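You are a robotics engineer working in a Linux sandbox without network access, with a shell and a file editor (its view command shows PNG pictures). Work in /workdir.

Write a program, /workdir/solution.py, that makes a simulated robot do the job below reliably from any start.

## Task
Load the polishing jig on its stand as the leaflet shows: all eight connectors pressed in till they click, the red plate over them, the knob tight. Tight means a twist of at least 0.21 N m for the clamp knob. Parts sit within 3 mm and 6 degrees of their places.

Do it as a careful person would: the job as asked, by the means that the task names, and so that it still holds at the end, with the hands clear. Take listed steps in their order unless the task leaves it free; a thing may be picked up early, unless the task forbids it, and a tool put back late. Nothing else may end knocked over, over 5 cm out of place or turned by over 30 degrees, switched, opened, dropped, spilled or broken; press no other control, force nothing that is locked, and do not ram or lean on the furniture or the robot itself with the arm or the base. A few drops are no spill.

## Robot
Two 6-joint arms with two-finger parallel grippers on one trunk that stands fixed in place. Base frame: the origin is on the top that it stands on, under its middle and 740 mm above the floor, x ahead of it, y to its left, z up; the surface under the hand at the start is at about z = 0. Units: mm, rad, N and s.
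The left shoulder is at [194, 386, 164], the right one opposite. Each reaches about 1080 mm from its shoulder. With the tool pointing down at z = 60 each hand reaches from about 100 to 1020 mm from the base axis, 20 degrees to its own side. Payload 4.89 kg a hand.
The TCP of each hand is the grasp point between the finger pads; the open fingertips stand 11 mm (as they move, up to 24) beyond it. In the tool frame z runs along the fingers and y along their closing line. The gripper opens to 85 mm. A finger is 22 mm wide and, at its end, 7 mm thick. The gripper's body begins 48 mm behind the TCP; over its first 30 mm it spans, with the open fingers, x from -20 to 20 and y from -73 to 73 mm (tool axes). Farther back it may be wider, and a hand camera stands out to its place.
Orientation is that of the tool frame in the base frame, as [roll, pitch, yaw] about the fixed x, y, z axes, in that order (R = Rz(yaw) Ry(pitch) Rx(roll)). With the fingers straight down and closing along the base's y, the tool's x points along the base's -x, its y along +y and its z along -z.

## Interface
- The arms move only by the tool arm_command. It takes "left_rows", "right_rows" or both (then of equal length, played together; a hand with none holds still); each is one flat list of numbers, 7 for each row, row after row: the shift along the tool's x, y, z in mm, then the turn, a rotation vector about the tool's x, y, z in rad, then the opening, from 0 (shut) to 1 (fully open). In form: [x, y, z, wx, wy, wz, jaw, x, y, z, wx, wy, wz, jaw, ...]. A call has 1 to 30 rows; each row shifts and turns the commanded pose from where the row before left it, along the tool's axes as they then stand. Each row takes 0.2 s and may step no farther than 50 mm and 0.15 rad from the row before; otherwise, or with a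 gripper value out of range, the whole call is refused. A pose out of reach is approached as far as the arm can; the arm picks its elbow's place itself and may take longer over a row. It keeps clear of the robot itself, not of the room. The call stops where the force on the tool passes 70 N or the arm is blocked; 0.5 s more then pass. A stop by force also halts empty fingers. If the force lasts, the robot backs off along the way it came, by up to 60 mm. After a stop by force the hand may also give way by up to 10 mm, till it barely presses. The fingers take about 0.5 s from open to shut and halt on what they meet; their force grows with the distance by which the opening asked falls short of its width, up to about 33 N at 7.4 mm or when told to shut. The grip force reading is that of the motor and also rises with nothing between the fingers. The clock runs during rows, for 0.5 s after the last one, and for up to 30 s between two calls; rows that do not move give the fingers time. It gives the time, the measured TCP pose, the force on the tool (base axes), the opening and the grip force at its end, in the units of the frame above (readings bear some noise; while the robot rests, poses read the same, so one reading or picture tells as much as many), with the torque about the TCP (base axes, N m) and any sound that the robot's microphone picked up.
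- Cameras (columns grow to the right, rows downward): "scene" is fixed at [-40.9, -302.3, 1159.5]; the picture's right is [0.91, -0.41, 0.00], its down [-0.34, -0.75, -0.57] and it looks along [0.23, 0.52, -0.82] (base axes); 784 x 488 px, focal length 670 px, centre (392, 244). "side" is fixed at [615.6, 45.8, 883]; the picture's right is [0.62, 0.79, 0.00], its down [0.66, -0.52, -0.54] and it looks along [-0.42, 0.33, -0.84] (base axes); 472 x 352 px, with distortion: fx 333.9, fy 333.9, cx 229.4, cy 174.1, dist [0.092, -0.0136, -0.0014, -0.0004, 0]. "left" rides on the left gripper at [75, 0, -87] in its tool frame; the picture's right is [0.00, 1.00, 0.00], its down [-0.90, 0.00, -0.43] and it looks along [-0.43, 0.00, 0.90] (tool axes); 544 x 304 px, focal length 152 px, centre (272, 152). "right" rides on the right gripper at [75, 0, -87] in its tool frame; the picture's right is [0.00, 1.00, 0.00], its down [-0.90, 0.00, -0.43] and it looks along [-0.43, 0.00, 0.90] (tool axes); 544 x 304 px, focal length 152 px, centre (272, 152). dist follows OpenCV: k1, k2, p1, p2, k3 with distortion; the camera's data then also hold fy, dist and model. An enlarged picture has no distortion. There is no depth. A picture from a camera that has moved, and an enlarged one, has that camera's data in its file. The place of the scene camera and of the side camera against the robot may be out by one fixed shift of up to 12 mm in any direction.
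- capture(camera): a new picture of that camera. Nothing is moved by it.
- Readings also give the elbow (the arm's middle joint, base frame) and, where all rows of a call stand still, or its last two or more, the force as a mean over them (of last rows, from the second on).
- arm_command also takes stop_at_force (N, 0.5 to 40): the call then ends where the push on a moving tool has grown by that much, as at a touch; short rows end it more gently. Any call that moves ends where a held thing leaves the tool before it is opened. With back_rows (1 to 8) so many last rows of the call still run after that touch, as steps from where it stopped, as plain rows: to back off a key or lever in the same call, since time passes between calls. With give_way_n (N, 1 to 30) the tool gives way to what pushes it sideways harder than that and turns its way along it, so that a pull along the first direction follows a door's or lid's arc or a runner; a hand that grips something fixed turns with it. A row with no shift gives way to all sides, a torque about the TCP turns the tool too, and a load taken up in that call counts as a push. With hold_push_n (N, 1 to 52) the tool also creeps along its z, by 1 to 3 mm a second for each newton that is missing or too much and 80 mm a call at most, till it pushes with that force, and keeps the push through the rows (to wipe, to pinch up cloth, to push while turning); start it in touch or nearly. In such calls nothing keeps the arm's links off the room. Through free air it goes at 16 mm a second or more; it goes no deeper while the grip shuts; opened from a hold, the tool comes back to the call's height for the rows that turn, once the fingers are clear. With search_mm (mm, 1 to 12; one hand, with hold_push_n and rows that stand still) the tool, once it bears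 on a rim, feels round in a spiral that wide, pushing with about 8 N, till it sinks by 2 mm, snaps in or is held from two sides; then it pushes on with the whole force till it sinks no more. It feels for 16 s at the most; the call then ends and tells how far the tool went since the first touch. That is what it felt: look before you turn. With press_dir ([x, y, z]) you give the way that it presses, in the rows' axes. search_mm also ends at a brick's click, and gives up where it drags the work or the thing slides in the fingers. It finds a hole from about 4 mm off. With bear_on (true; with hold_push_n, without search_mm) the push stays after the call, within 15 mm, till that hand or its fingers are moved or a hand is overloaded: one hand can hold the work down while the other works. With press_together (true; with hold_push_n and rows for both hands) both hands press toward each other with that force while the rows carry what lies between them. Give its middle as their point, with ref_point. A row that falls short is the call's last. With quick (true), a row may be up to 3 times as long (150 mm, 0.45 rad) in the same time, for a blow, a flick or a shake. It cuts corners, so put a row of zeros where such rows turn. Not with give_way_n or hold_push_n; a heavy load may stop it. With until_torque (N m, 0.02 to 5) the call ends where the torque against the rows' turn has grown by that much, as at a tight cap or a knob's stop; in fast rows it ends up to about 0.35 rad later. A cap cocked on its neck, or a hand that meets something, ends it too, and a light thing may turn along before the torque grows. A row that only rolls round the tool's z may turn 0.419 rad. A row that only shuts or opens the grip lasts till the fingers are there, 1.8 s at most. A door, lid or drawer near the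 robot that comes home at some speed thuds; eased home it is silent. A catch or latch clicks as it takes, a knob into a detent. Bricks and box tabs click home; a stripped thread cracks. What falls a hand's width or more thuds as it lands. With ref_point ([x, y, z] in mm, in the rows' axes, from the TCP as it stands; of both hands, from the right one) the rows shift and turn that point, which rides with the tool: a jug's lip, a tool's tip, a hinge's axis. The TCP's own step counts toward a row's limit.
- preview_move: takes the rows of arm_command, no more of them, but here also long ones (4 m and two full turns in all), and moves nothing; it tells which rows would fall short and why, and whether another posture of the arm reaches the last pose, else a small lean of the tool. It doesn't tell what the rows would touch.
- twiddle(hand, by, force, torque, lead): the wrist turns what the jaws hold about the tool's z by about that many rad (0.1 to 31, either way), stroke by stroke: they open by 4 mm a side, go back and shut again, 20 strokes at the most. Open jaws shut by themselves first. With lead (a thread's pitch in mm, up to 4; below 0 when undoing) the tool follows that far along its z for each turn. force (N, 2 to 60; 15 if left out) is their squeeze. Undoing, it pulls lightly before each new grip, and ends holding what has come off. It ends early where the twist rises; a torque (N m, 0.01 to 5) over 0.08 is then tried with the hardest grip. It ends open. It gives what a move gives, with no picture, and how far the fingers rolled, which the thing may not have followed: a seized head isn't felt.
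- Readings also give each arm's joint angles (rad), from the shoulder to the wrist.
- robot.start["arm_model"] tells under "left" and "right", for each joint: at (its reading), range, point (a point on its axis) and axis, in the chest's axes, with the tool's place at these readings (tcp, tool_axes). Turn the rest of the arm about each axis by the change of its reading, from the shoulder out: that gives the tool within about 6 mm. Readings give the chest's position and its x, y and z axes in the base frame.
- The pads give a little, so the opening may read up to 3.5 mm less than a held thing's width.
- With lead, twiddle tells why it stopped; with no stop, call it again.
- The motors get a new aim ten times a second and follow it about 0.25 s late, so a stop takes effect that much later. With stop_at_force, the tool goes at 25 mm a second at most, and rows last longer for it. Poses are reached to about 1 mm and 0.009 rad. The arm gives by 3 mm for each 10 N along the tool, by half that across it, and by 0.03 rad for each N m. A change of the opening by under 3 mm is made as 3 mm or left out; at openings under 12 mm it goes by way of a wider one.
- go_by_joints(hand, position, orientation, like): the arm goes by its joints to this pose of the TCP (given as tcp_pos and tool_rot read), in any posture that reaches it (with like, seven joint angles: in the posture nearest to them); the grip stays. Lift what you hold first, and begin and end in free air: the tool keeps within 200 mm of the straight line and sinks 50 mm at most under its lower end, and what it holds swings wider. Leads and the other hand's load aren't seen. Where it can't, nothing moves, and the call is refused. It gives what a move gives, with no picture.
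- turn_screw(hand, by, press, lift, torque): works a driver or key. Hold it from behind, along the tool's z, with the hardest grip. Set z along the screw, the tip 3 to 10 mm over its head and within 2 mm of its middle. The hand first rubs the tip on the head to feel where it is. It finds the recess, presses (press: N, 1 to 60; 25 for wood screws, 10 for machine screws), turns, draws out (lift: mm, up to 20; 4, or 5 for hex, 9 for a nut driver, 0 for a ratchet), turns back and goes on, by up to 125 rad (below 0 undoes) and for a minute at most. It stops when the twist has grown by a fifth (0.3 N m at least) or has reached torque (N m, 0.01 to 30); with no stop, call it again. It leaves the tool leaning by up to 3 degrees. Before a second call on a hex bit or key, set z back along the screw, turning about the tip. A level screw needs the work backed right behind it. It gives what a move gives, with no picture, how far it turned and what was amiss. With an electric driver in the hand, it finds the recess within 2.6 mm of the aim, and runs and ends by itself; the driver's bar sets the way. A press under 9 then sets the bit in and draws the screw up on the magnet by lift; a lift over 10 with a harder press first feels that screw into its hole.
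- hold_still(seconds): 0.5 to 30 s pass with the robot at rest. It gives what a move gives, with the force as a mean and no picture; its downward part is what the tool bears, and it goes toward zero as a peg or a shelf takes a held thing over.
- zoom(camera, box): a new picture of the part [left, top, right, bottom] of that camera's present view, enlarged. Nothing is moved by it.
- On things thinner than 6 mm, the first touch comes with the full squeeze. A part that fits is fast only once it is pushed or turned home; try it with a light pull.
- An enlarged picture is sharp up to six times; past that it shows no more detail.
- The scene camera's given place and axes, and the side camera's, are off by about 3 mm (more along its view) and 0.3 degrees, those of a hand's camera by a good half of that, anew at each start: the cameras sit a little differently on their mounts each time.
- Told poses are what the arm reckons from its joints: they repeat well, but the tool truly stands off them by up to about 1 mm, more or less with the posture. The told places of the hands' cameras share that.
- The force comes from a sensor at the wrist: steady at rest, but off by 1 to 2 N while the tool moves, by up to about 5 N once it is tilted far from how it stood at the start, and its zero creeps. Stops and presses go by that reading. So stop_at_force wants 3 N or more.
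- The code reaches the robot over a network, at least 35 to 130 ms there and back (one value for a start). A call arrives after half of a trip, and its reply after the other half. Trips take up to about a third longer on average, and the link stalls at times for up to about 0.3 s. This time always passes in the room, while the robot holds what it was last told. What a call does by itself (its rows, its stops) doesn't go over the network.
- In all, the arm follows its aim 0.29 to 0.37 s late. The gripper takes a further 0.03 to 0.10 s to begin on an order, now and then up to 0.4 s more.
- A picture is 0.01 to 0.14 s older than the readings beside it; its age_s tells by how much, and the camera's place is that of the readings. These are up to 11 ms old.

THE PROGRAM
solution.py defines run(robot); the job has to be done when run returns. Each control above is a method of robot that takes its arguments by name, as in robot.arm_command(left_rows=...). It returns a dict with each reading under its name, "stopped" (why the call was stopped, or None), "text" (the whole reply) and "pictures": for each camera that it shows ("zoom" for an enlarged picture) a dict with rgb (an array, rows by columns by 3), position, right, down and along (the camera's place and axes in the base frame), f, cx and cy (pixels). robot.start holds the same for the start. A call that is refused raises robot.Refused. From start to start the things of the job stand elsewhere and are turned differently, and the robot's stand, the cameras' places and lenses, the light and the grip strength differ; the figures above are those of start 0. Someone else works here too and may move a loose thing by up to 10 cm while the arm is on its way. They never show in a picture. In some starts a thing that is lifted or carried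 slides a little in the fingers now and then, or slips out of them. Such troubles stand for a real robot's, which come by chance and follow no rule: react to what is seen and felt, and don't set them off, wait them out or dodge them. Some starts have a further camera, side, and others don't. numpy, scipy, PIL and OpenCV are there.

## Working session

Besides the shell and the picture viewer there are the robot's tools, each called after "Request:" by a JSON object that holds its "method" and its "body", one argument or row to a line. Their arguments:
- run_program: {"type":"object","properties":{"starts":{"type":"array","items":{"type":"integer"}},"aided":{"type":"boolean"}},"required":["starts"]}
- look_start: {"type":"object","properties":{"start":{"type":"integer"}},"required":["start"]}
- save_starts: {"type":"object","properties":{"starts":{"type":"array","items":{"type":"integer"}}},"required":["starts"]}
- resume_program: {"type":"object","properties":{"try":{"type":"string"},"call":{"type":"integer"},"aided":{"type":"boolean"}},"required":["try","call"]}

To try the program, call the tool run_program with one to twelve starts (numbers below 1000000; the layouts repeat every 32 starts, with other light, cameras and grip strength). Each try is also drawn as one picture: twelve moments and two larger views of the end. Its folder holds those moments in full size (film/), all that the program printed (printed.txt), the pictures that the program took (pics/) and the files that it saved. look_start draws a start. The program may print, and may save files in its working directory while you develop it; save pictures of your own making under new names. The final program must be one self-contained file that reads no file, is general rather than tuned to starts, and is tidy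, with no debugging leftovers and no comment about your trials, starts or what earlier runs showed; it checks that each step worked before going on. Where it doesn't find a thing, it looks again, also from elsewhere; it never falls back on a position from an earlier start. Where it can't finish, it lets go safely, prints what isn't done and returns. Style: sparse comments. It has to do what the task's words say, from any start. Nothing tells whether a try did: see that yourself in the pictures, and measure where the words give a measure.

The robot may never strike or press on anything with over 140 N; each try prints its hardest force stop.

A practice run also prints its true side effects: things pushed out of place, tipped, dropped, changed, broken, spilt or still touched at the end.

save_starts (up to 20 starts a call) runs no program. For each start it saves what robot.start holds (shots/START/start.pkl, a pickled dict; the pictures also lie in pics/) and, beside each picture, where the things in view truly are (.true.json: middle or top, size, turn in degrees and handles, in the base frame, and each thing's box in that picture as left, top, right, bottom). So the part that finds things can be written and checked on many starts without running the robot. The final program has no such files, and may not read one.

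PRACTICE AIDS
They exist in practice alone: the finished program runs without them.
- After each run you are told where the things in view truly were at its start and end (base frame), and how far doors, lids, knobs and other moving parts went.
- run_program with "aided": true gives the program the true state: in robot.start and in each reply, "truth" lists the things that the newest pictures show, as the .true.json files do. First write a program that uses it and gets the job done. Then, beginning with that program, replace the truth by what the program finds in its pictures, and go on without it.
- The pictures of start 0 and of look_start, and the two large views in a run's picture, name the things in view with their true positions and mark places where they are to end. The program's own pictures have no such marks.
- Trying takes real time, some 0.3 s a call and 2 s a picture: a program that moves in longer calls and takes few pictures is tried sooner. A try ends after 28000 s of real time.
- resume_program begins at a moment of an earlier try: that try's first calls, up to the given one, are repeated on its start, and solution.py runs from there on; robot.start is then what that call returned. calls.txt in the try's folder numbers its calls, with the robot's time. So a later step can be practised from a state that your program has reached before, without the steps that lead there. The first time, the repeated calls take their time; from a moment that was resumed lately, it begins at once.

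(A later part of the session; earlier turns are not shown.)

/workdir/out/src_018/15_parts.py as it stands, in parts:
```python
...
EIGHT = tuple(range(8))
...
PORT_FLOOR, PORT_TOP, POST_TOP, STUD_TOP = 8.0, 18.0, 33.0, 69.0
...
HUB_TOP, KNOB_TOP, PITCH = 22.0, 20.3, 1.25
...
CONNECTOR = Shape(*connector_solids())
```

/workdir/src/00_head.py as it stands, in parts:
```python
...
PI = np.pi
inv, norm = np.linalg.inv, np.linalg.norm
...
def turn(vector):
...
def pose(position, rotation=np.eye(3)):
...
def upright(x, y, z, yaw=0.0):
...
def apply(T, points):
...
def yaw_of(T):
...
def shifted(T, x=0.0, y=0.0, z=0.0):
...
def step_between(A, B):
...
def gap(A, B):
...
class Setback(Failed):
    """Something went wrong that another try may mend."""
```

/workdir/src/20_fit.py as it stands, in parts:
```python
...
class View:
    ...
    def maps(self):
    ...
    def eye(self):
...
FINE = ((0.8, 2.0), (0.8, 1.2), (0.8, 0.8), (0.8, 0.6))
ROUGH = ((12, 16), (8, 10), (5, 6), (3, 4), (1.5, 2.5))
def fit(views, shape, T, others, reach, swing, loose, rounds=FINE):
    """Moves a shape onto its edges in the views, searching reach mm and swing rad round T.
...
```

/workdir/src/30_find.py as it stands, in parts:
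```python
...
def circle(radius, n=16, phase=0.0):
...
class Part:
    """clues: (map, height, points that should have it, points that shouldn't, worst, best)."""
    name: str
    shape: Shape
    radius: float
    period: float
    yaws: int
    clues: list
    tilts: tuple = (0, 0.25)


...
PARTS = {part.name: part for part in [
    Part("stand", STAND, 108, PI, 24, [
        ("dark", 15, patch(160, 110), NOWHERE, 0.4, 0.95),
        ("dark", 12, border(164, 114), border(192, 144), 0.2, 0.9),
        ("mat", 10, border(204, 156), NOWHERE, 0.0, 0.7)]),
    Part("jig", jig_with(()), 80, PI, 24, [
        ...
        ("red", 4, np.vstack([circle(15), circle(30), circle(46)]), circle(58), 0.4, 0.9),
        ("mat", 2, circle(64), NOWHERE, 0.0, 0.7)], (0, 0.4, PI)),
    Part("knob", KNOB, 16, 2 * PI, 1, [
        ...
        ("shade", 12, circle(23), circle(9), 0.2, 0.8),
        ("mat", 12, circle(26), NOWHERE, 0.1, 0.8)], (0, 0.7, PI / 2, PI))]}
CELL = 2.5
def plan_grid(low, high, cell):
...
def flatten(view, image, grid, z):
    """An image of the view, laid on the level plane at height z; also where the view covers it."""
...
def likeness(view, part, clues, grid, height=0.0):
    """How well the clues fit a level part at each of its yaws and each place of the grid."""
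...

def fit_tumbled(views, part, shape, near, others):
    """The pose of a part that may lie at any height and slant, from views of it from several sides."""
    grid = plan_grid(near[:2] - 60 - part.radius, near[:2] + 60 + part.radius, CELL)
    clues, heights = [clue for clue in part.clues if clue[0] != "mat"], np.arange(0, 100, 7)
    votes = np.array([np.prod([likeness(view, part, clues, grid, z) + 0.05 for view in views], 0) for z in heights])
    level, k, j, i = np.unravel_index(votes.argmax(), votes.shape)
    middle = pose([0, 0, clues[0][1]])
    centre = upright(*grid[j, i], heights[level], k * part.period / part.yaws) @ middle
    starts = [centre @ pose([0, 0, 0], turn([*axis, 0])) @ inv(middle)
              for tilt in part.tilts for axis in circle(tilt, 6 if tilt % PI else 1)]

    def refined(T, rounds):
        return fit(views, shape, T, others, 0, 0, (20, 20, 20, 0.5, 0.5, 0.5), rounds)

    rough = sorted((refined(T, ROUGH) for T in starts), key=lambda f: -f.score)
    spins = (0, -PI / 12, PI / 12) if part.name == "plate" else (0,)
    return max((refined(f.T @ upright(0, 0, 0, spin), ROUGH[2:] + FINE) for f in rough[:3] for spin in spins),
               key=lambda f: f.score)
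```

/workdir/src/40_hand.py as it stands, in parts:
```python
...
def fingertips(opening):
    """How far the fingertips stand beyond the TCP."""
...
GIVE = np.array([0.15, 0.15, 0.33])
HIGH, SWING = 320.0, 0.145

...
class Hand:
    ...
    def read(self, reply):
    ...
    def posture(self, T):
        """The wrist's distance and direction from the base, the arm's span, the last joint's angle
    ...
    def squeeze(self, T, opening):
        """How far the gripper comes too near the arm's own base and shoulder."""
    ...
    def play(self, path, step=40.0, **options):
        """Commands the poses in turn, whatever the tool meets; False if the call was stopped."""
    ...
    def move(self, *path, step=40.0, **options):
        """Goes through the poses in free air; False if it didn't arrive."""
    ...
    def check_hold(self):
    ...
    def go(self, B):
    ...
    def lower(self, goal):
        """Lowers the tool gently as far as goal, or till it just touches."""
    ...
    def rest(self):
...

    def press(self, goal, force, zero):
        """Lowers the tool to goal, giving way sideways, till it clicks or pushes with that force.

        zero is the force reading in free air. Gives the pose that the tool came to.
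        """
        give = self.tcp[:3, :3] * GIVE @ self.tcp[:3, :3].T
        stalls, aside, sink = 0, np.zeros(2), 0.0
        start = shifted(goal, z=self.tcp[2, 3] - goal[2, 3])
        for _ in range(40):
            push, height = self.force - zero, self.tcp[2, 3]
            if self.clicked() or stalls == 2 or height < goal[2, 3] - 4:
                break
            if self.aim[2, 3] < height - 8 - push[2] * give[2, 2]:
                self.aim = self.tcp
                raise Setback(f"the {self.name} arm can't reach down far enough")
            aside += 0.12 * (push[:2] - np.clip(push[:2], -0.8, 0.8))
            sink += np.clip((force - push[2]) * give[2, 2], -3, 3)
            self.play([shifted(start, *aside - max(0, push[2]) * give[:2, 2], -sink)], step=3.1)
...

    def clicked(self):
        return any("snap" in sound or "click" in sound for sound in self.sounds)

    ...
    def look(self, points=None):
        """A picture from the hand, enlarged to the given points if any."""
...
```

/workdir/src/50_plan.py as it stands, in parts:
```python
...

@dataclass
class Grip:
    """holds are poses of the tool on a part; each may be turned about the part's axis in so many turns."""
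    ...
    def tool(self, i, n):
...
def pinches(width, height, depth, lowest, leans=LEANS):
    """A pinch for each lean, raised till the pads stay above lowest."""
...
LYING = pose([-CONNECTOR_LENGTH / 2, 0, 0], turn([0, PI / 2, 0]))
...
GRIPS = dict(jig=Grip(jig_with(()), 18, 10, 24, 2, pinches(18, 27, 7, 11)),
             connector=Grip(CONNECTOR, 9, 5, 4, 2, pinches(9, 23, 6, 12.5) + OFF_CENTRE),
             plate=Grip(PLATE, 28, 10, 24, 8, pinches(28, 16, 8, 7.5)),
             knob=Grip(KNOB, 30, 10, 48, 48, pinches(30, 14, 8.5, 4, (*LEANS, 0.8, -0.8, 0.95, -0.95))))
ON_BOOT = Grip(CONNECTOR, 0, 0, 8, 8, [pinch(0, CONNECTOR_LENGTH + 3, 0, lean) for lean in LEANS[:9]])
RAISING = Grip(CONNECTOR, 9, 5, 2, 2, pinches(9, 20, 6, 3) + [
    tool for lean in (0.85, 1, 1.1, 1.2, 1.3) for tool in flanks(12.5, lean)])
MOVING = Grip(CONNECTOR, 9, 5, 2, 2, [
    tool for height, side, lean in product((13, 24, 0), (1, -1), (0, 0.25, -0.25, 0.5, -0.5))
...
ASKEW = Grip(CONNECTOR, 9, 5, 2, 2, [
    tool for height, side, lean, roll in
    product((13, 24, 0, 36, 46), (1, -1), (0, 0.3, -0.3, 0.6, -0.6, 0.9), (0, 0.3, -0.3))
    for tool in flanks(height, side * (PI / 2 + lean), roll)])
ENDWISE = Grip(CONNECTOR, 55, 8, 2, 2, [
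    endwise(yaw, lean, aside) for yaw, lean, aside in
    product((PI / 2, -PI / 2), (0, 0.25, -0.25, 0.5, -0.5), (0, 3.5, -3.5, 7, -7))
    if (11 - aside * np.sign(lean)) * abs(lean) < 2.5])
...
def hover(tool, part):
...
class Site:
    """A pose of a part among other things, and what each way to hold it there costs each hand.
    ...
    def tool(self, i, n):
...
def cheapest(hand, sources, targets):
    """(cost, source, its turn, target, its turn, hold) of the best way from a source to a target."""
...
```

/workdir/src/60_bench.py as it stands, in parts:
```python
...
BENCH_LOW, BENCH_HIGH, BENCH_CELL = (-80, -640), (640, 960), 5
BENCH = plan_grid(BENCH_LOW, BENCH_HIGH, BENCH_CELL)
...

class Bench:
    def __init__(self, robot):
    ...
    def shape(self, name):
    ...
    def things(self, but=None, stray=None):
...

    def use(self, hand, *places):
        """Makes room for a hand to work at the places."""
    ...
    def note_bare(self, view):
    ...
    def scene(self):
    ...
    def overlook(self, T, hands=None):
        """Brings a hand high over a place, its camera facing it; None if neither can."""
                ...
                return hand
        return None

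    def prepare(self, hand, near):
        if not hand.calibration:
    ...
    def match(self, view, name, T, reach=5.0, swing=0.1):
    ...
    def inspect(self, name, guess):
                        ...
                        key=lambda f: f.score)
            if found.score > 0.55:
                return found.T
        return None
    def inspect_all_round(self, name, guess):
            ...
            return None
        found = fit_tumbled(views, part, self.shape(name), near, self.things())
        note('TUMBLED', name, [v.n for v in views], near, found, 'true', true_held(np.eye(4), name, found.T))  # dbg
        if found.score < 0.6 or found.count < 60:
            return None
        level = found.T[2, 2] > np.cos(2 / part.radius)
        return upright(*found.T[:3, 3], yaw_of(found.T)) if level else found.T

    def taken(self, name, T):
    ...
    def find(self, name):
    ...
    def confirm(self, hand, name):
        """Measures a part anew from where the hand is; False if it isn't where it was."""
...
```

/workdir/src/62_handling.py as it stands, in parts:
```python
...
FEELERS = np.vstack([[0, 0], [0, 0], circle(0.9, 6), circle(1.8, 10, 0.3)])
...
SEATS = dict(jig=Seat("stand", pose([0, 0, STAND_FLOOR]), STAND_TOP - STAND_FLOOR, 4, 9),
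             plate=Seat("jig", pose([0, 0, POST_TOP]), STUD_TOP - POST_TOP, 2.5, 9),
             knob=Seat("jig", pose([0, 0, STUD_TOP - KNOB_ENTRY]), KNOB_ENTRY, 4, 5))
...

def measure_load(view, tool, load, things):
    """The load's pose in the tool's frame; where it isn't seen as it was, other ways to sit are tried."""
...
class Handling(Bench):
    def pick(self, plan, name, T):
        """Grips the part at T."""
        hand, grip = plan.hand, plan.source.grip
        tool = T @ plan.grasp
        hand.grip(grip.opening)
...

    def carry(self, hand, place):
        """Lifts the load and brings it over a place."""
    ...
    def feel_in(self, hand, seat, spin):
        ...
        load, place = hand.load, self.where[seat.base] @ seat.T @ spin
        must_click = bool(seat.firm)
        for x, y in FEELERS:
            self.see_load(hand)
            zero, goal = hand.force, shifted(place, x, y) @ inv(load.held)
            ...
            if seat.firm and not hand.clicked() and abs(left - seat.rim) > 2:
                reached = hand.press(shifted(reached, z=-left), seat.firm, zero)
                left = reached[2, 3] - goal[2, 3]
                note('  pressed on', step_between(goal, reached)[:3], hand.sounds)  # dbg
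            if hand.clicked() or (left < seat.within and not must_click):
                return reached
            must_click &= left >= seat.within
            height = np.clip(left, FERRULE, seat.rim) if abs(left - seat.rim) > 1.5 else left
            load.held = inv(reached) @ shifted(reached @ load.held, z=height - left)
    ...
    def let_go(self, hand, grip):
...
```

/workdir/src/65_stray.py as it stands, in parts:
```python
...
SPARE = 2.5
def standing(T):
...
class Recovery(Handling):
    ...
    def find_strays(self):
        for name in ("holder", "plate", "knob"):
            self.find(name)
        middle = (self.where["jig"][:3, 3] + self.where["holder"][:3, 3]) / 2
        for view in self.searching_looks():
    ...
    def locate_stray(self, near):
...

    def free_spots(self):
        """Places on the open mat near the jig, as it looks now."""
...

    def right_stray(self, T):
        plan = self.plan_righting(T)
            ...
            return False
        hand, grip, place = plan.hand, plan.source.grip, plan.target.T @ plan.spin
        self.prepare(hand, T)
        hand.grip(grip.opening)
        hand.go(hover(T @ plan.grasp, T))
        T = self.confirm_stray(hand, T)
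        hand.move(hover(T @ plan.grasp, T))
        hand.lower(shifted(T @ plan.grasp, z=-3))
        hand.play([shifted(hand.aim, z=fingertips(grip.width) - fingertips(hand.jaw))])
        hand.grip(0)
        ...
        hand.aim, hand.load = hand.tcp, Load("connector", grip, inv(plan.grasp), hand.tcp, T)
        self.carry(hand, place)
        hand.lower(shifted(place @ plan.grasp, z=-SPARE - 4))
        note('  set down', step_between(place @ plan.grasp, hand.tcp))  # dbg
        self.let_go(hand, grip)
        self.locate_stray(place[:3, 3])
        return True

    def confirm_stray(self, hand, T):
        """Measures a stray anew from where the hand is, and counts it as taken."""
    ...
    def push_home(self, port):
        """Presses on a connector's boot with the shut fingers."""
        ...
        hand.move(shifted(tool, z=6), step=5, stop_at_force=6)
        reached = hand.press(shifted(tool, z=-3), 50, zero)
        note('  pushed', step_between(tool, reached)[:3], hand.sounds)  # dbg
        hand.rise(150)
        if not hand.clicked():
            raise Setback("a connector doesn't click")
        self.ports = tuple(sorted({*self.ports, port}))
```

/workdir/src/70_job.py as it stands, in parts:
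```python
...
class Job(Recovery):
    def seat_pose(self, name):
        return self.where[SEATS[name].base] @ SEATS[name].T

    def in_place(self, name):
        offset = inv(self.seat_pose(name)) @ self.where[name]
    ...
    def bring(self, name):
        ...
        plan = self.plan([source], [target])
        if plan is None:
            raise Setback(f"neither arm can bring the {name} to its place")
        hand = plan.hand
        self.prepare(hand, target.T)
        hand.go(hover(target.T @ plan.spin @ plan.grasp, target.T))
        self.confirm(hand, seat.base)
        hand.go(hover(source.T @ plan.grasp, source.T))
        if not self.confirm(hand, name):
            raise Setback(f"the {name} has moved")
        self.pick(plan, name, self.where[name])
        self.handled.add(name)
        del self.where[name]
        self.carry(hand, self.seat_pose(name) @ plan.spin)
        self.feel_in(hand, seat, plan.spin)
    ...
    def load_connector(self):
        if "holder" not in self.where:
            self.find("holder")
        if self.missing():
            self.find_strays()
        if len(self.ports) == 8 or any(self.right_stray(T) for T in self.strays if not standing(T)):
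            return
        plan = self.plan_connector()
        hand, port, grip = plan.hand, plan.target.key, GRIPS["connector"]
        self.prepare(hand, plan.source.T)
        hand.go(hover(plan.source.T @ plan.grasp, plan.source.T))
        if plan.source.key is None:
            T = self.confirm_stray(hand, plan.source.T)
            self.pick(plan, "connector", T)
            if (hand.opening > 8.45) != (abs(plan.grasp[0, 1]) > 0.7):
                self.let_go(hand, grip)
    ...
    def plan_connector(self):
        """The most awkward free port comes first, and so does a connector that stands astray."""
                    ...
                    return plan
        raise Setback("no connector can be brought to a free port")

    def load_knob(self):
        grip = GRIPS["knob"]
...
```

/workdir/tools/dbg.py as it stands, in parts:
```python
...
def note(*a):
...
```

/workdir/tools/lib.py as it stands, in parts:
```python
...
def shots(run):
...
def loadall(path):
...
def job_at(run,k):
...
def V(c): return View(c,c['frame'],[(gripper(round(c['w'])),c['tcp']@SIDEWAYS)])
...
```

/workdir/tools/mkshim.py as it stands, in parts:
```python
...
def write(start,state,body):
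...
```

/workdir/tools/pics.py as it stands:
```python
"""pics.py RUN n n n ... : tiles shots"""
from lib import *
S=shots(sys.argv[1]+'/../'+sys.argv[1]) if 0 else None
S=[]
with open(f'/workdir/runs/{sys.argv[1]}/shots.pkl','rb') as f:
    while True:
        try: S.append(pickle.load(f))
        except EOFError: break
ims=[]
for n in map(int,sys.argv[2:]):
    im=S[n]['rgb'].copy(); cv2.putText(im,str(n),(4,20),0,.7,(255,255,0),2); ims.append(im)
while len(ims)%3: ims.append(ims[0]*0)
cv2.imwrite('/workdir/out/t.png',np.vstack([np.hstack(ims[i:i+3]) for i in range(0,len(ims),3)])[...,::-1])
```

```bash
cd /workdir && cp -r src out/src_020 && python3 - <<'E'
import re
def sub(f,a,b):
    s=open(f).read(); assert s.count(a)==1,(f,a,s.count(a)); open(f,'w').write(s.replace(a,b))
H='src/40_hand.py'
a=open(H).read(); i=a.index('    def press(self'); j=a.index('    def clicked(self)')
new='''    def press(self, goal, force, zero, pivot=None):
        """Lowers the tool to goal, giving way sideways, till it clicks or pushes with that force.

        zero is the force reading in free air; with a pivot, the tool rocks about that point as it pushes.
        Gives the pose that the tool came to.
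        """
        give = self.tcp[:3, :3] * GIVE @ self.tcp[:3, :3].T
        stalls, aside, sink = 0, np.zeros(2), 0.0
        start = shifted(goal, z=self.tcp[2, 3] - goal[2, 3])
        for _ in range(40):
            if pivot is not None and self.force[2] - zero[2] > 12:
                self.rock(pivot)
            push, height = self.force - zero, self.tcp[2, 3]
            if self.clicked() or stalls == 2 or height < goal[2, 3] - 4:
                break
            shortfall = height - push[2] * give[2, 2] - self.aim[2, 3]
            if shortfall > 7:
                self.aim = shifted(self.aim, z=shortfall)
                break
            aside += 0.12 * (push[:2] - np.clip(push[:2], -0.8, 0.8))
            sink += np.clip((force - push[2]) * give[2, 2], -3, 3)
            self.play([shifted(start, *aside - max(0, push[2]) * give[:2, 2], -sink)], step=3.1)
            self.check_hold()
            stuck = self.tcp[2, 3] > height - 0.3 and self.force[2] - zero[2] > 0.85 * force
            stalls = stalls + 1 if stuck else 0
        reached = pose(self.tcp[:3, 3], goal[:3, :3])
        self.play([reached], step=4)
        return reached

    def rock(self, pivot):
        """Tips the tool a little to all sides in turn, which eases a jammed part in."""
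        middle, pads = self.aim, apply(self.tcp, [0, 0, fingertips(self.opening) - 6])
        for axis in circle(ROCKING / norm(pads - pivot), 6):
            if not self.clicked():
                self.play([pose(pivot, turn([*axis, 0])) @ pose(-pivot) @ middle, middle], step=1)

    def is_held_back(self, zero):
        """Whether the load resists a light pull."""
        start = self.aim
        self.play([shifted(start, z=4)], step=1)
        self.rest()
        held_back = self.force[2] - zero[2] < -1.5
        note('  pull', self.force - zero)  # dbg
        if held_back:
            self.play([start], step=1)
        return held_back

'''
open(H,'w').write(a[:i]+new+a[j:])
sub(H,'HIGH, SWING = 320.0, 0.145','HIGH, SWING, ROCKING = 320.0, 0.145, 1.3')
F='src/62_handling.py'
sub(F,'''        must_click = bool(seat.firm)
''','')
sub(F,'''                reached = hand.press(shifted(reached, z=-left), seat.firm, zero)
''','''                reached = hand.press(shifted(reached, z=-left), seat.firm, zero, shifted(place, z=seat.rim / 2)[:3, 3])
''')
sub(F,'''            if hand.clicked() or (left < seat.within and not must_click):
                return reached
            must_click &= left >= seat.within
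''','''            if hand.clicked() or (left < seat.rim - 3 and hand.is_held_back(zero) if seat.firm else left < seat.within):
                return
''')
S='src/65_stray.py'
sub(S,'''        reached = hand.press(shifted(tool, z=-3), 50, zero)
''','''        reached = hand.press(shifted(tool, z=-3), 50, zero, site.T[:3, 3])
''')
sub(S,'''        if not hand.clicked():
            raise Setback("a connector doesn't click")
''','''        if not hand.clicked() and not -6 < reached[2, 3] - tool[2, 3] < -3.8:
            raise Setback("a connector doesn't click")
''')
E
grep -n "PORT_SEATS =" src/*.py
```

```text
src/62_handling.py:26:PORT_SEATS = [Seat("jig", pose([*p, PORT_FLOOR]), PORT_TOP - PORT_FLOOR, 5, 14, 30) for p in PORTS]
```

```bash
cd /workdir && python3 - <<'E'
def sub(f,a,b):
    s=open(f).read(); assert s.count(a)==1,(f,a,s.count(a)); open(f,'w').write(s.replace(a,b))
F='src/62_handling.py'
sub(F,'''            if hand.clicked() or (left < seat.rim - 3 and hand.is_held_back(zero) if seat.firm else left < seat.within):
                return
''','''            if hand.clicked() or (left < seat.within and (not must_click or hand.is_held_back(zero))):
                return
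            must_click &= left >= seat.within
''')
sub(F,'''        for x, y in FEELERS:
''','''        must_click = bool(seat.firm)
        for x, y in FEELERS:
''')
sub(F,'PORT_TOP - PORT_FLOOR, 5, 14, 30)','PORT_TOP - PORT_FLOOR, 6, 14, 30)')
E
grep -n -A8 "TUMBLED knob \[67" runs/020_start0/log.txt | cut -c1-170 | grep -v "^[0-9]*-\." ; awk '/TUMBLED knob \[67/{p=1} /TUMBLED knob \[70/{p=0} p' runs/020_start0/log.txt | grep -v '^\.' | cut -c1-170;  awk '/TUMBLED plate \[51/{p=1} /TUMBLED plate \[59/{p=0} p' runs/020_start15/log.txt | grep -v '^\.' | cut -c1-170; python3 tools/pics.py 020_start0 67 68 69; cp out/t.png out/t1.png; python3 tools/pics.py 020_start15 51 52 53; cp out/t.png out/t2.png;  python3 tools/pics.py 020_start18 42 43 44; python3 -c "
import cv2,numpy as np
cv2.imwrite('/workdir/out/t.png',np.vstack([cv2.imread(f'/workdir/out/{n}.png') for n in ('t1','t2','t')]))"
```

```text
561:TUMBLED knob [67, 68, 69] [300.2 320.5 20.0] [332.9 315.2 67.6 y-17.9 t41.3] sc 0.76 n 117 true [-1.36 -1.39 -1.14] yaw -40 tilt 40
562-FOUND knob [332.9 315.2 67.6 y-17.9 t41.3]
563-SETBACK load_knob neither arm can bring the knob to its place
565-STEP load_knob 799.1
TUMBLED knob [67, 68, 69] [300.2 320.5 20.0] [332.9 315.2 67.6 y-17.9 t41.3] sc 0.76 n 117 true [-1.36 -1.39 -1.14] yaw -40 tilt 40
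FOUND knob [332.9 315.2 67.6 y-17.9 t41.3]
SETBACK load_knob neither arm can bring the knob to its place
STEP load_knob 799.1
TUMBLED plate [51, 52, 53] [316.6 487.7 20.0] [321.6 490.2 41.2 y6.9 t47.5] sc 0.87 n 260 true [11.9 4.90 11.2] yaw -50 tilt 47
FOUND plate [321.6 490.2 41.2 y6.9 t47.5]
SETBACK load_plate neither arm can bring the plate to its place
STEP load_plate 622.6
TUMBLED plate [54, 55, 56] [321.6 490.2 20.0] [318.9 488.8 38.2 y6.8 t47.3] sc 0.91 n 284 true [-0.36 0.07 -0.64] yaw -50 tilt 47
FOUND plate [318.9 488.8 38.2 y6.8 t47.3]
PLAN left None 13 -> None 13 hold 10 lean -0.5 cost 0.17 0.27
  match jig 57 [250.1 469.4 22.8 y90.0 t0.0] sc 0.71 n 517
  match plate 58 [319.0 488.9 38.2 y6.8 t47.3] sc 0.98 n 268
  gripped 26.9 [9.5 0.0 33.0 y-162.9 t28.7]
SETBACK load_plate let go on purpose
STEP load_plate 670.9
```

View /workdir/out/t.png

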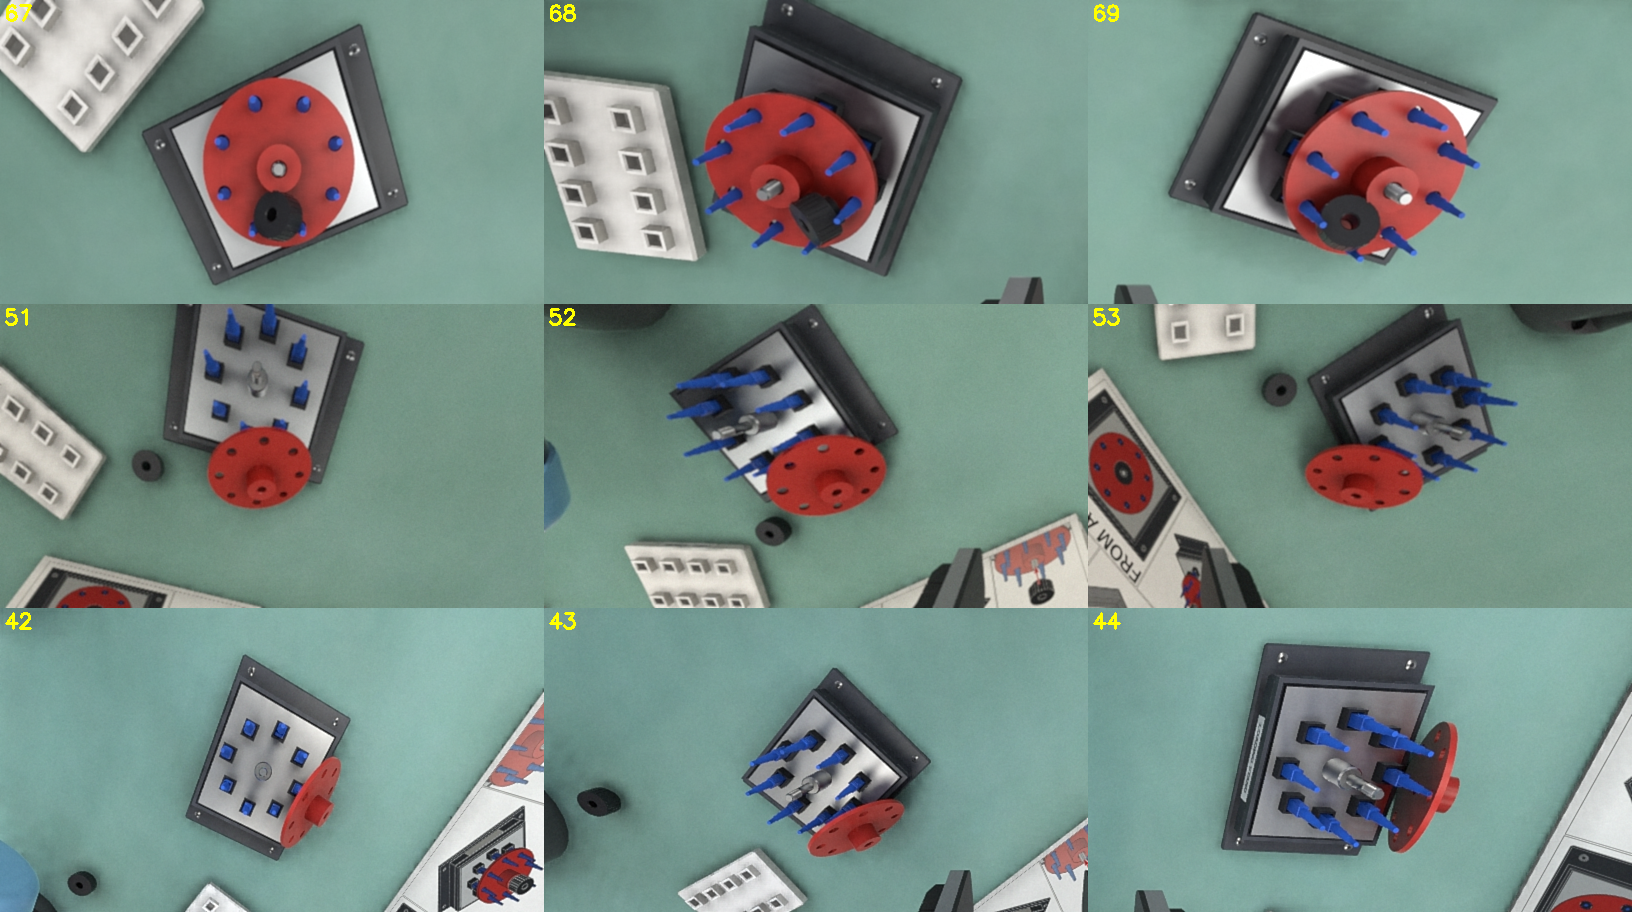

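```bash
cd /workdir && python3 - <<'E'
def sub(f,a,b):
    s=open(f).read(); assert s.count(a)==1,(f,a,s.count(a)); open(f,'w').write(s.replace(a,b))
F='src/30_find.py'
sub(F,'''    """clues: (map, height, points that should have it, points that shouldn't, worst, best)."""''',
'''    """clues: (map, height, points that should have it, points that shouldn't, worst, best).

    tilts are the slants at which it may come to lie after a fall.
    """''')
sub(F,'(0, 0.4, PI)),','(0, 0.45, 1.0)),')
sub(F,'(0, 0.7, PI / 2, PI))]}','(0, 0.7, PI / 2))]}')
a=open(F).read(); i=a.index('def fit_tumbled')
open(F,'w').write(a[:i]+'''def fit_tumbled(views, part, shape, near, others, seat):
    """The pose of a part that may lie in its seat or at any height and slant, from views from several sides."""
    grid = plan_grid(near[:2] - 60 - part.radius, near[:2] + 60 + part.radius, CELL)
    clues, heights = [clue for clue in part.clues if clue[0] != "mat"], np.arange(0, 100, 7)
    votes = np.array([np.prod([likeness(view, part, clues, grid, z) + 0.05 for view in views], 0) for z in heights])
    level, k, j, i = np.unravel_index(votes.argmax(), votes.shape)
    middle = pose([0, 0, clues[0][1]])
    centre = upright(*grid[j, i], heights[level], k * part.period / part.yaws) @ middle
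    starts = [centre @ pose([0, 0, 0], turn([*axis, 0])) @ upright(0, 0, 0, yaw) @ inv(middle)
              for yaw in ((0, PI / 2) if part.yaws > 1 else (0,))
              for tilt in part.tilts for axis in circle(tilt, 1 + int(4 * bool(tilt) + 4 * tilt))]
    starts += [seat] * int(gap(seat, pose(near)) < 60)

    def refined(T, rounds):
        return fit(views, shape, T, others, 0, 0, (20, 20, 20, 0.5, 0.5, 0.5), rounds)

    def merit(found):
        return found.score * min(1, found.count / 110) * (found.T[2, 2] > -0.3)

    rough = sorted((refined(T, ROUGH) for T in starts), key=merit)
    spins = (0, -PI / 12, PI / 12) if part.name == "plate" else (0,)
    return max((refined(f.T @ upright(0, 0, 0, spin), ROUGH[2:] + FINE) for f in rough[-4:] for spin in spins), key=merit)
''')
B='src/60_bench.py'
sub(B,'near, self.things())\n        note(\'TUMBLED\'','near, self.things(), self.seat_pose(name))\n        note(\'TUMBLED\'')
E
cat > tools/t_tum1.py <<'E'
from lib import *
import re
def cases():
    for s in (0,1,5,8,10,13,15,18):
        run=f'020_start{s}'; k=-1; seen=set()
        for l in open(f'/workdir/runs/{run}/log.txt'):
            if l.startswith('STEP'): k+=1
            m=re.match(r'TUMBLED (\w+) \[([\d, ]+)\] \[(\S+) (\S+) (\S+)\] \[(\S+) (\S+) (\S+) y(\S+) t(\S+)\] sc (\S+) n \d+ true \[(\S+) (\S+) (\S+)\] yaw \S+ tilt (\S+)',l)
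            if m: yield run,k,m
if __name__=='__main__':
  part=int(sys.argv[1]); last=None; n=0
  for run,k,m in cases():
    name=m[1]; ns=eval(m[2]); near=np.array([float(m[i]) for i in (3,4,5)]); old=np.array([float(m[i]) for i in (6,7,8)]); off=np.array([float(m[i]) for i in (12,13,14)])
    if norm((old+off-near)[:2])>(115 if name!='knob' else 95): continue
    n+=1
    if n%2!=part: continue
    if last!=run: S=loadall(f'/workdir/runs/{run}/shots.pkl'); last=run
    j=job_at(run,k); j.where.pop(name,None)
    if name=='jig': j.where.setdefault('stand',job_at(run,1).where['stand'])
    t=time.time(); f=fit_tumbled([V(S[i]) for i in ns],PARTS[name],j.shape(name),near,j.things(),j.seat_pose(name))
    print(run[4:],name,ns[0],'old',old,m[10],m[11],'off',off.round(),'tilt',m[15],'| new',f.T[:3,3].round(1),round(np.degrees(np.arccos(f.T[2,2]))),round(f.score,2),f.count,round(time.time()-t),flush=True)
E
cd tools; (python3 t_tum1.py 0 > ../out/a0.txt 2>&1 & python3 t_tum1.py 1 > ../out/a1.txt 2>&1; wait); sort -k1,1 -k3,3n ../out/a0.txt ../out/a1.txt | tr -s ' ' | cut -c1-150
```

```text
start0 jig 7 old [297.5 423.1 7.1] 1.2 0.34 off [-4. 40. -4.] tilt 3 | new [297.5 423.1 7.1] 1 0.34 402 8
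start0 jig 10 old [291.7 462.8 3.8] 2.4 0.67 off [ 1. -0. -0.] tilt 3 | new [291.7 462.8 3.8] 2 0.67 646 8
start0 jig 15 old [297.2 350.4 30.1] 0.3 0.97 off [-1. -1. -2.] tilt 0 | new [297.2 350.4 30.1] 0 0.97 552 9
start0 plate 56 old [385.7 355.7 21.4] 22.7 0.70 off [-1. -1. -1.] tilt 24 | new [385.7 355.7 21.4] 23 0.7 366 13
start0 knob 67 old [332.9 315.2 67.6] 41.3 0.76 off [-1. -1. -1.] tilt 40 | new [332.9 315.2 67.7] 42 0.78 116 3
start0 knob 70 old [332.1 315.2 65.8] 37.5 0.56 off [-1. -1. 0.] tilt 40 | new [332.1 315.2 65.9] 38 0.56 138 1
start0 knob 89 old [317. 393.6 19.2] 26.7 0.47 off [ 14. -85. 64.] tilt 40 | new [318.4 399.4 68.6] 58 0.17 111 1
start0 knob 148 old [331.9 314.9 64.6] 37.4 0.57 off [-0. -2. 2.] tilt 40 | new [331.9 314.8 64.5] 37 0.59 96 1
start1 jig 18 old [260.4 12.1 20.6] 16.7 0.99 off [-0. 0. 0.] tilt 17 | new [260.4 12.1 20.6] 17 0.99 628 6
start1 jig 23 old [288.7 -31.4 28.6] 0.2 0.95 off [-1. 0. -0.] tilt 0 | new [288.7 -31.4 28.6] 0 0.95 540 7
start1 knob 80 old [299.3 -79.4 111.1] 2.1 0.96 off [ 0. -1. -6.] tilt 0 | new [300. -78.7 84.1] 2 0.87 146 2
start1 knob 83 old [299.5 -79.3 111.2] 1.6 0.99 off [ 0. -1. -6.] tilt 0 | new [299.7 -78.6 84.3] 2 0.9 141 1
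start1 knob 86 old [299.6 -79.4 111.8] 1.2 1.00 off [ 1. -1. -7.] tilt 0 | new [299.4 -78.9 84.7] 1 0.89 141 1
start1 knob 89 old [299.4 -79.4 111. ] 1.3 0.96 off [ 1. -1. -6.] tilt 0 | new [299.2 -78.8 84.4] 2 0.9 147 1
start1 knob 92 old [299.5 -79.4 111. ] 1.3 0.98 off [ 0. -1. -6.] tilt 0 | new [299.5 -78.8 84.2] 1 0.9 148 2
start1 knob 95 old [299.3 -79.1 111.4] 1.6 0.93 off [ 0. -1. -6.] tilt 0 | new [299.5 -78.6 84.6] 1 0.86 147 2
start1 knob 98 old [299.7 -79.2 110.9] 0.8 0.94 off [ 0. -1. -6.] tilt 0 | new [298.9 -79.1 84.7] 3 0.83 143 2
start10 jig 9 old [204.2 574. 17.1] 18.4 0.98 off [ 0. 0. -1.] tilt 18 | new [204.2 574. 17.1] 18 0.98 655 9
start10 jig 14 old [252.8 521.5 26.1] 21.3 0.17 off [ 1. 64. -4.] tilt 16 | new [251.7 521.9 20.3] 20 0.18 348 8
start10 jig 18 old [255. 563.6 22. ] 15.5 0.98 off [ 0. 0. -1.] tilt 16 | new [255. 563.6 22. ] 16 0.98 670 9
start10 plate 56 old [281.5 579.5 17.2] 18.4 0.92 off [-1. -1. -2.] tilt 17 | new [281.5 579.5 17.3] 19 0.93 316 14
start10 plate 61 old [284.9 523.7 52.1] 46.3 0.97 off [-0. -1. -1.] tilt 46 | new [284.9 523.7 52.1] 46 0.97 299 15
start10 knob 72 old [250.9 470.5 111.6] 5.3 0.85 off [ 0. -1. -7.] tilt 0 | new [250.2 468.5 85. ] 5 0.8 113 2
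start10 knob 75 old [250.9 470.3 111.3] 5.1 0.83 off [ 0. -0. -6.] tilt 0 | new [249.9 468.6 84.8] 4 0.79 118 2
start10 knob 78 old [250.5 470.1 111.2] 4.1 0.88 off [ 0. -0. -6.] tilt 0 | new [251.1 470.2 84.6] 2 0.86 110 1
start10 knob 81 old [251. 470.4 111.3] 4.9 0.89 off [ 0. -1. -6.] tilt 0 | new [250.9 468.6 84.5] 4 0.87 120 2
start10 knob 84 old [251. 470.1 85. ] 1.3 0.88 off [ 0. -1. 0.] tilt 0 | new [251.2 470.8 84.7] 4 0.86 111 1
start13 knob 154 old [505.3 448. 27.4] 1.4 0.80 off [ 1. 1. -7.] tilt 0 | new [504.8 448.4 0.1] 1 0.81 118 1
start13 knob 157 old [505.5 448.1 27.2] 3.2 0.92 off [ 1. 1. -7.] tilt 0 | new [504.4 448.1 -0.1] 2 0.78 128 2
start13 knob 160 old [506. 448.1 27. ] 5.4 0.86 off [ 1. 1. -7.] tilt 0 | new [504.2 448.6 -0.2] 3 0.83 117 2
start13 knob 163 old [506.2 448.1 27. ] 6.5 0.85 off [ 1. 1. -7.] tilt 0 | new [503.3 448.6 0.2] 6 0.85 117 1
start13 knob 166 old [505.2 447.8 27.7] 1.9 0.90 off [ 1. 1. -8.] tilt 0 | new [503.5 448.6 0.6] 5 0.83 118 2
start13 knob 169 old [504.7 448.3 -0.2] 0.9 0.83 off [1. 1. 0.] tilt 0 | new [504.9 448.4 -0.2] 0 0.82 128 1
start13 knob 177 old [402.8 429.2 17.1] 88.1 0.70 off [ 0. 1. -2.] tilt 90 | new [402.8 429.1 16.9] 92 0.74 109 2
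start15 jig 7 old [316. 667.8 0.6] 0.2 0.96 off [ 0. -1. -1.] tilt 0 | new [316. 667.8 0.6] 0 0.96 538 7
start15 plate 51 old [321.6 490.2 41.2] 47.5 0.87 off [12. 5. 11.] tilt 47 | new [318.8 489. 38.2] 48 0.87 253 14
start15 plate 54 old [318.9 488.8 38.2] 47.3 0.91 off [-0. 0. -1.] tilt 47 | new [318.9 488.8 38.2] 47 0.91 285 14
start15 plate 59 old [403.7 493. 20. ] 0.4 1.00 off [ -1. 0. -20.] tilt 180 | new [403.7 493. 20. ] 0 1.0 381 15
start15 plate 64 old [403.8 492.7 19.3] 1.1 1.00 off [ -1. 0. -19.] tilt 180 | new [403.8 492.7 19.3] 1 1.0 387 14
start15 plate 69 old [403.9 492.7 19.3] 1.0 1.00 off [ -1. 0. -19.] tilt 180 | new [403.9 492.7 19.3] 1 1.0 388 15
start15 plate 74 old [403.7 492.7 19.5] 1.0 1.00 off [ -1. 0. -20.] tilt 180 | new [403.7 492.7 19.5] 1 1.0 389 13
start15 plate 79 old [403.8 492.8 19.5] 1.1 1.00 off [ -1. 0. -20.] tilt 180 | new [403.8 492.8 19.5] 1 1.0 384 15
start18 plate 42 old [363.4 -86.7 46.3] 37.2 0.30 off [-1. -2. -4.] tilt 64 | new [359.1 -85.9 47.4] 64 0.93 201 16
start18 plate 45 old [354.8 -86.8 45.7] 2.0 0.30 off [14. -1. -6.] tilt 64 | new [359. -86.9 46.2] 64 1.0 262 15
start18 plate 49 old [355.2 -86.6 46.6] 2.2 0.30 off [14. -1. -7.] tilt 64 | new [359.1 -86.7 46.7] 64 1.0 263 15
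start18 plate 53 old [358.4 -86.4 53. ] 9.3 0.23 off [12. -0. 9.] tilt 64 | new [359.1 -87. 45.6] 64 1.0 219 14
start18 plate 57 old [356.6 -88.2 50. ] 43.9 0.34 off [ 5. 2. -7.] tilt 64 | new [357.9 -88.3 48. ] 64 0.95 160 13
start18 plate 61 old [359. -87.3 46.7] 11.6 0.25 off [ 8. -1. -7.] tilt 64 | new [359. -86.8 45.7] 64 1.0 218 6
start5 jig 8 old [250.7 479. 29.1] 0.1 0.95 off [ 0. -1. -1.] tilt 0 | new [250.7 479. 29.1] 0 0.95 555 8
start8 jig 8 old [307.1 570.4 14.5] 14.4 0.99 off [0. 1. 0.] tilt 14 | new [307.1 570.4 14.5] 14 0.99 543 8
start8 jig 13 old [299.9 420.1 22.5] 0.3 0.49 off [-0. -0. -1.] tilt 0 | new [300.1 420.1 22.5] 0 0.82 700 8
```

```bash
cd /workdir && python3 - <<'E'
def sub(f,a,b):
    s=open(f).read(); assert s.count(a)==1,(f,a,s.count(a)); open(f,'w').write(s.replace(a,b))
P='src/50_plan.py'
sub(P,'''ON_BOOT =''','''KNOB_FLIPPED = pose([0, 0, KNOB_TOP], turn([PI, 0, 0]))
KNOB_SIDES = [upright(0, 0, 15.2, k * PI / 4) @ pose([-13, 0, 0], turn([0, PI / 2, 0])) for k in range(8)]
REGRIPS = {name: Grip(grip.shape, grip.width, 8, 24, 24, [tool @ pose([0, 0, z]) for z in (0, -4) for tool in grip.holds])
           for name, grip in GRIPS.items()}
REGRIPS["knob"].holds += [KNOB_FLIPPED @ tool for tool in pinches(30, 8, 8.5, 1.5, (0.65, -0.65, 0.8, -0.8, 0.95, -0.95))]
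ON_BOOT =''')
sub(P,'''MOVING = Grip''','''BY_BOOT = Grip(CONNECTOR, 7, 7, 12, 12, [tool for height in (24, 33, 42) for tool in pinches(7, height, 5, 3)])
MOVING = Grip''')
B='src/60_bench.py'
sub(B,'''        level = found.T[2, 2] > np.cos(2 / part.radius)
        return upright(*found.T[:3, 3], yaw_of(found.T)) if level else found.T
''','''        if found.T[2, 2] < np.cos(2 / part.radius):
            return found.T
        if name == "knob" and found.T[2, 3] < -3.5:
            return upright(*found.T[:2, 3], 0) @ KNOB_FLIPPED
        return upright(*found.T[:3, 3], yaw_of(found.T))
''')
sub(B,'''        if found.score < 0.6 or found.count < 60:''','''        if found.score < 0.55 or found.count < 70:''')
sub(B,'''            if found.score > 0.55:
                return found.T''','''            if found.score > (0.45 if name == "holder" else 0.55):
                return found.T''')
S='src/65_stray.py'
a=open(S).read(); i=a.index('    def free_spots'); j=a.index('    def right_stray')
open(S,'w').write(a[:i]+'''    def free_spots(self, radius=40):
        """Places on the open mat near the stand, as it looks now."""
        stand = self.where["stand"]
        hand = self.overlook(stand)
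        mat = np.zeros_like(self.bare)
        for view in [self.scene(), *([self.note_bare(hand.look())] if hand else [])]:
            layer, covered = flatten(view, view.maps["mat"], BENCH, 0)
            mat |= covered & (layer > 0.6)
        room = BENCH_CELL * distance_transform_edt(mat)
        merit = np.minimum(room, 100) - norm(BENCH - stand[:2, 3], axis=2) / 12
        for hand in self.hands:
            room[norm(BENCH - hand.shoulder[:2], axis=2) < 240] = 0
        spots = []
        while len(spots) < 8 and (room > radius).any():
            spots.append(BENCH[room > radius][merit[room > radius].argmax()])
            room[norm(BENCH - spots[-1], axis=2) < 70] = 0
        return spots

    def lay_flat(self, name):
        """Sets a part that lies awry down on the open mat; a knob that is upside down goes on its side first."""
        grip, others = REGRIPS[name], self.things(name)
        source = Site(self, grip, self.where[name], others)
        lies = KNOB_SIDES if source.T[2, 2] < -0.9 else [np.eye(4)]
        spots = product(self.free_spots(max(40, PARTS[name].radius + 5)), lies)
        plan = self.plan([source], [Site(self, grip, upright(*spot, SPARE) @ lie, others, like=source)
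                                    for spot, lie in islice(spots, 32)])
        if plan is None:
            raise Setback(f"neither arm can bring the {name} to its place")
        self.prepare(plan.hand, source.T)
        self.fetch(plan, name)
        self.where[name] = self.set_aside(plan)

    def set_aside(self, plan):
        hand, place = plan.hand, plan.target.T @ plan.spin
        self.carry(hand, place)
        hand.lower(shifted(place @ inv(hand.load.held), z=-SPARE - 4))
        note('  set down', step_between(place @ plan.grasp, hand.tcp))  # dbg
        self.let_go(hand, plan.source.grip)
        return place

    def plan_righting(self, T):
        """A way to stand a stray connector up on the open mat, or else to lay it where that can be done."""
        others, lifted = self.things(stray=T), shifted(T, z=SPARE)
        spots = [upright(*spot, SPARE, k * PI / 4) for k, spot in product(range(8), self.free_spots())]
        if standing(T):
            return self.plan([Site(self, BY_BOOT, T, others)], [Site(self, BY_BOOT, P, others) for P in spots[:4]])
        uprights = [Site(self, RAISING, P, others) for P in spots[:len(spots) // 2]]
        if plan := self.plan([Site(self, RAISING, lifted, others)], uprights, 2.2):
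            return plan
        beds = [Site(self, RAISING, P @ shifted(LYING, z=4.2), others) for P in spots]
        beds.sort(key=lambda bed: min(cheapest(hand, [bed], uprights)[0] for hand in self.hands))
        for grip, dearest in ((MOVING, 1.5), (ENDWISE, 1.5), (ASKEW, 6), (ENDWISE, 6)):
            source = Site(self, grip, lifted, others)
            if plan := self.plan([source], [Site(self, grip, bed.T, others, like=source) for bed in beds[:20]], dearest):
                return plan
        return None

'''+a[j:])
sub(S,'''        hand, grip, place = plan.hand, plan.source.grip, plan.target.T @ plan.spin
''','''        hand, grip = plan.hand, plan.source.grip
''')
sub(S,'''        self.carry(hand, place)
        hand.lower(shifted(place @ plan.grasp, z=-SPARE - 4))
        note('  set down', step_between(place @ plan.grasp, hand.tcp))  # dbg
        self.let_go(hand, grip)
        self.locate_stray(place[:3, 3])
        return True
''','''        if not self.sticks_in_port(hand, T, zero):
            self.locate_stray(self.set_aside(plan)[:3, 3])
        return True

    def sticks_in_port(self, hand, T, zero):
        """Whether the stray in the fingers is fast in a port; if so, it is pressed home there."""
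        port = min(EIGHT, key=lambda k: gap(T, self.port(k)))
        if port in self.ports or gap(T, self.port(port)) > 5 or not hand.is_held_back(zero):
            return False
        self.let_go(hand, hand.load.grip)
        self.push_home(port)
        return True
''')
sub(S,'''        T = self.confirm_stray(hand, T)
        hand.move(hover(T @ plan.grasp, T))
        hand.lower(shifted(T @ plan.grasp, z=-3))
''','''        T, zero = self.confirm_stray(hand, T), hand.force
        hand.move(hover(T @ plan.grasp, T))
        hand.lower(shifted(T @ plan.grasp, z=0 if standing(T) else -3))
''')
sub(S,'''        for name in ("holder", "plate", "knob"):
            self.find(name)
''','''        self.find("holder")
        for name in {"plate", "knob"} - set(self.where):
            with suppress(Failed):
                self.find(name)
''')
F='src/62_handling.py'
sub(F,'''    def carry(self, hand, place):''','''    def fetch(self, plan, name):
        plan.hand.go(hover(plan.source.T @ plan.grasp, plan.source.T))
        if not self.confirm(plan.hand, name):
            raise Setback(f"the {name} has moved")
        self.pick(plan, name, self.where[name])
        self.handled.add(name)
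        del self.where[name]

    def carry(self, hand, place):''')
J='src/70_job.py'
sub(J,'''        if plan is None:
            raise Setback(f"neither arm can bring the {name} to its place")
''','''        if plan is None:
            self.lay_flat(name)
            raise Setback(f"the {name} had to be set down on its way")
''')
sub(J,'''        hand.go(hover(source.T @ plan.grasp, source.T))
        if not self.confirm(hand, name):
            raise Setback(f"the {name} has moved")
        self.pick(plan, name, self.where[name])
        self.handled.add(name)
        del self.where[name]
''','''        self.fetch(plan, name)
''')
sub(J,'''        plan = self.plan_connector()
        hand, port''','''        plan = self.plan_connector()
        if plan is None:
            if not any(map(self.right_stray, filter(standing, self.strays))):
                raise Setback("no connector can be brought to a free port")
            return
        hand, port''')
sub(J,'''        raise Setback("no connector can be brought to a free port")

    def load_knob''','''        return None

    def load_knob''')
sub(J,'''            T = self.confirm_stray(hand, plan.source.T)
            self.pick(plan, "connector", T)
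''','''            T, zero = self.confirm_stray(hand, plan.source.T), hand.force
            self.pick(plan, "connector", T)
            if self.sticks_in_port(hand, T, zero):
                return
''')
sub(J,'''    def seat_pose(self, name):
        return self.where[SEATS[name].base] @ SEATS[name].T

''','')
sub(B,'''    def use(self, hand''','''    def seat_pose(self, name):
        return self.where[SEATS[name].base] @ SEATS[name].T

    def use(self, hand''')
# seats move up beside the bench
a=open(F).read(); i=a.index('@dataclass\nclass Seat'); j=a.index('def measure_load')
seat=a[i:j]; open(F,'w').write(a[:i]+a[j:])
sub(B,'class Bench:',seat+'class Bench:')
E
cat tools/t_right.py | head -30
```

```text
from stray_data import *
class R: pass
Hand.can_work=lambda h,t,p,o:h.squeeze(t,o)<3 and h.posture(t)[0]>176+.4*max(0,71-t[2,3]) and h.posture(t)[2]>135; Hand.keep_off=lambda *a:None
RES=pickle.load(open('/workdir/out/strayfit.pkl','rb')); S=strays()
def job_for(k):
    r=S[k]; sts=[]
    with open(f"/workdir/runs/{r['run']}/states.pkl",'rb') as f:
        while True:
            try: sts.append(pickle.load(f))
            except EOFError: break
    start,st=sts[-1]; rb=R(); rb.start=start
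    j=Job(rb); j.bare=st['job']['bare']; j.where=dict(r['where']); j.sockets=r['sockets']; j.ports=r['ports']
    for t in r['all']:
        if NAMES.get(t['name']) in('plate','knob'): j.where[NAMES[t['name']]]=upright(*t['centre'][:2],0)
    j.map_room(); j.overlook=lambda *a:None; W=sview(r['W']); j.scene=lambda:W
    return j
class Stop(Exception): pass
def run_case(j,T):
    j.strays=[T]; t0=time.time()
    if standing(T):
        try: p=j.plan_connector(); return f'standing {p.source.key} {time.time()-t0:.1f}s'
        except Failed: return 'standing NONE'
    got=[]
    plan=Job.plan
    def spy(*a):
        p=plan(j,*a)
        if p: got.append(p); raise Stop
    j.plan=spy
    try: j.right_stray(T)
    except Stop: pass
```

```bash
cd /workdir/tools && cat > t_lay.py <<'E'
from lib import *
Hand.can_work=lambda h,t,p,o:h.squeeze(t,o)<3 and h.posture(t)[0]>176+.4*max(0,71-t[2,3]) and h.posture(t)[2]>135; Hand.keep_off=lambda *a:None
class Stop(Exception): pass
def prep(run,k=-1):
    j=job_at(run,k); start=loadall(f'/workdir/runs/{run}/states.pkl')[k][0]
    S=loadall(f'/workdir/runs/{run}/shots.pkl')
    mat=j.bare.copy()
    for n,T in j.where.items(): mat&=norm(BENCH-T[:2,3],axis=2)>PARTS[n].radius
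    def free(radius=40):
        room=BENCH_CELL*distance_transform_edt(mat); merit=np.minimum(room,100)-norm(BENCH-j.where['stand'][:2,3],axis=2)/12
        for hand in j.hands: room[norm(BENCH-hand.shoulder[:2],axis=2)<240]=0
        spots=[]
        while len(spots)<8 and (room>radius).any():
            spots.append(BENCH[room>radius][merit[room>radius].argmax()]); room[norm(BENCH-spots[-1],axis=2)<70]=0
        return spots
    j.free_spots=free
    def prepare(*a): raise Stop
    j.prepare=prepare; return j,S
def note(*a):
    if a[0]=='PLAN': print('   ',*[round(x,2) if isinstance(x,float) else x for x in a])
def lay(j,name):
    t=time.time()
    try: j.lay_flat(name)
    except Stop: print(name,'planned',time.time()-t)
    except Failed as e: print(e,time.time()-t)
for run,name,ns,near in (('020_start0','knob',(67,68,69),(300,320,20)),('020_start13','knob',(177,178,179),(379,429,20)),('020_start18','plate',(45,46,47),(340,-144,20))):
    j,S=prep(run); j.where.pop(name,None)
    j.where[name]=fit_tumbled([V(S[i]) for i in ns],PARTS[name],j.shape(name),np.array(near),j.things(),j.seat_pose(name)).T
    lay(j,name)
j,S=prep('020_start13'); j.where['knob']=upright(450,480,0)@KNOB_FLIPPED; lay(j,'knob')
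for k in range(0,8): j.where['knob']=upright(430,330,0)@KNOB_SIDES[k]; lay(j,'knob')
j,S=prep('020_start5'); T=upright(267.4,392.9,5.9,.26); j.strays=[T]; t=time.time(); print(j.plan_righting(T) is not None,time.time()-t)
E
python3 t_lay.py
```

```text
neither arm can bring the knob to its place 3.1316144466400146
neither arm can bring the knob to its place 1.035980463027954
plate planned 7.848399639129639
knob planned 8.430819034576416
neither arm can bring the knob to its place 3.008964776992798
knob planned 5.1477086544036865
knob planned 6.7962188720703125
neither arm can bring the knob to its place 3.7401540279388428
knob planned 4.148301839828491
knob planned 5.1036057472229
knob planned 7.453087568283081
knob planned 5.917747974395752
True 7.606327295303345
```

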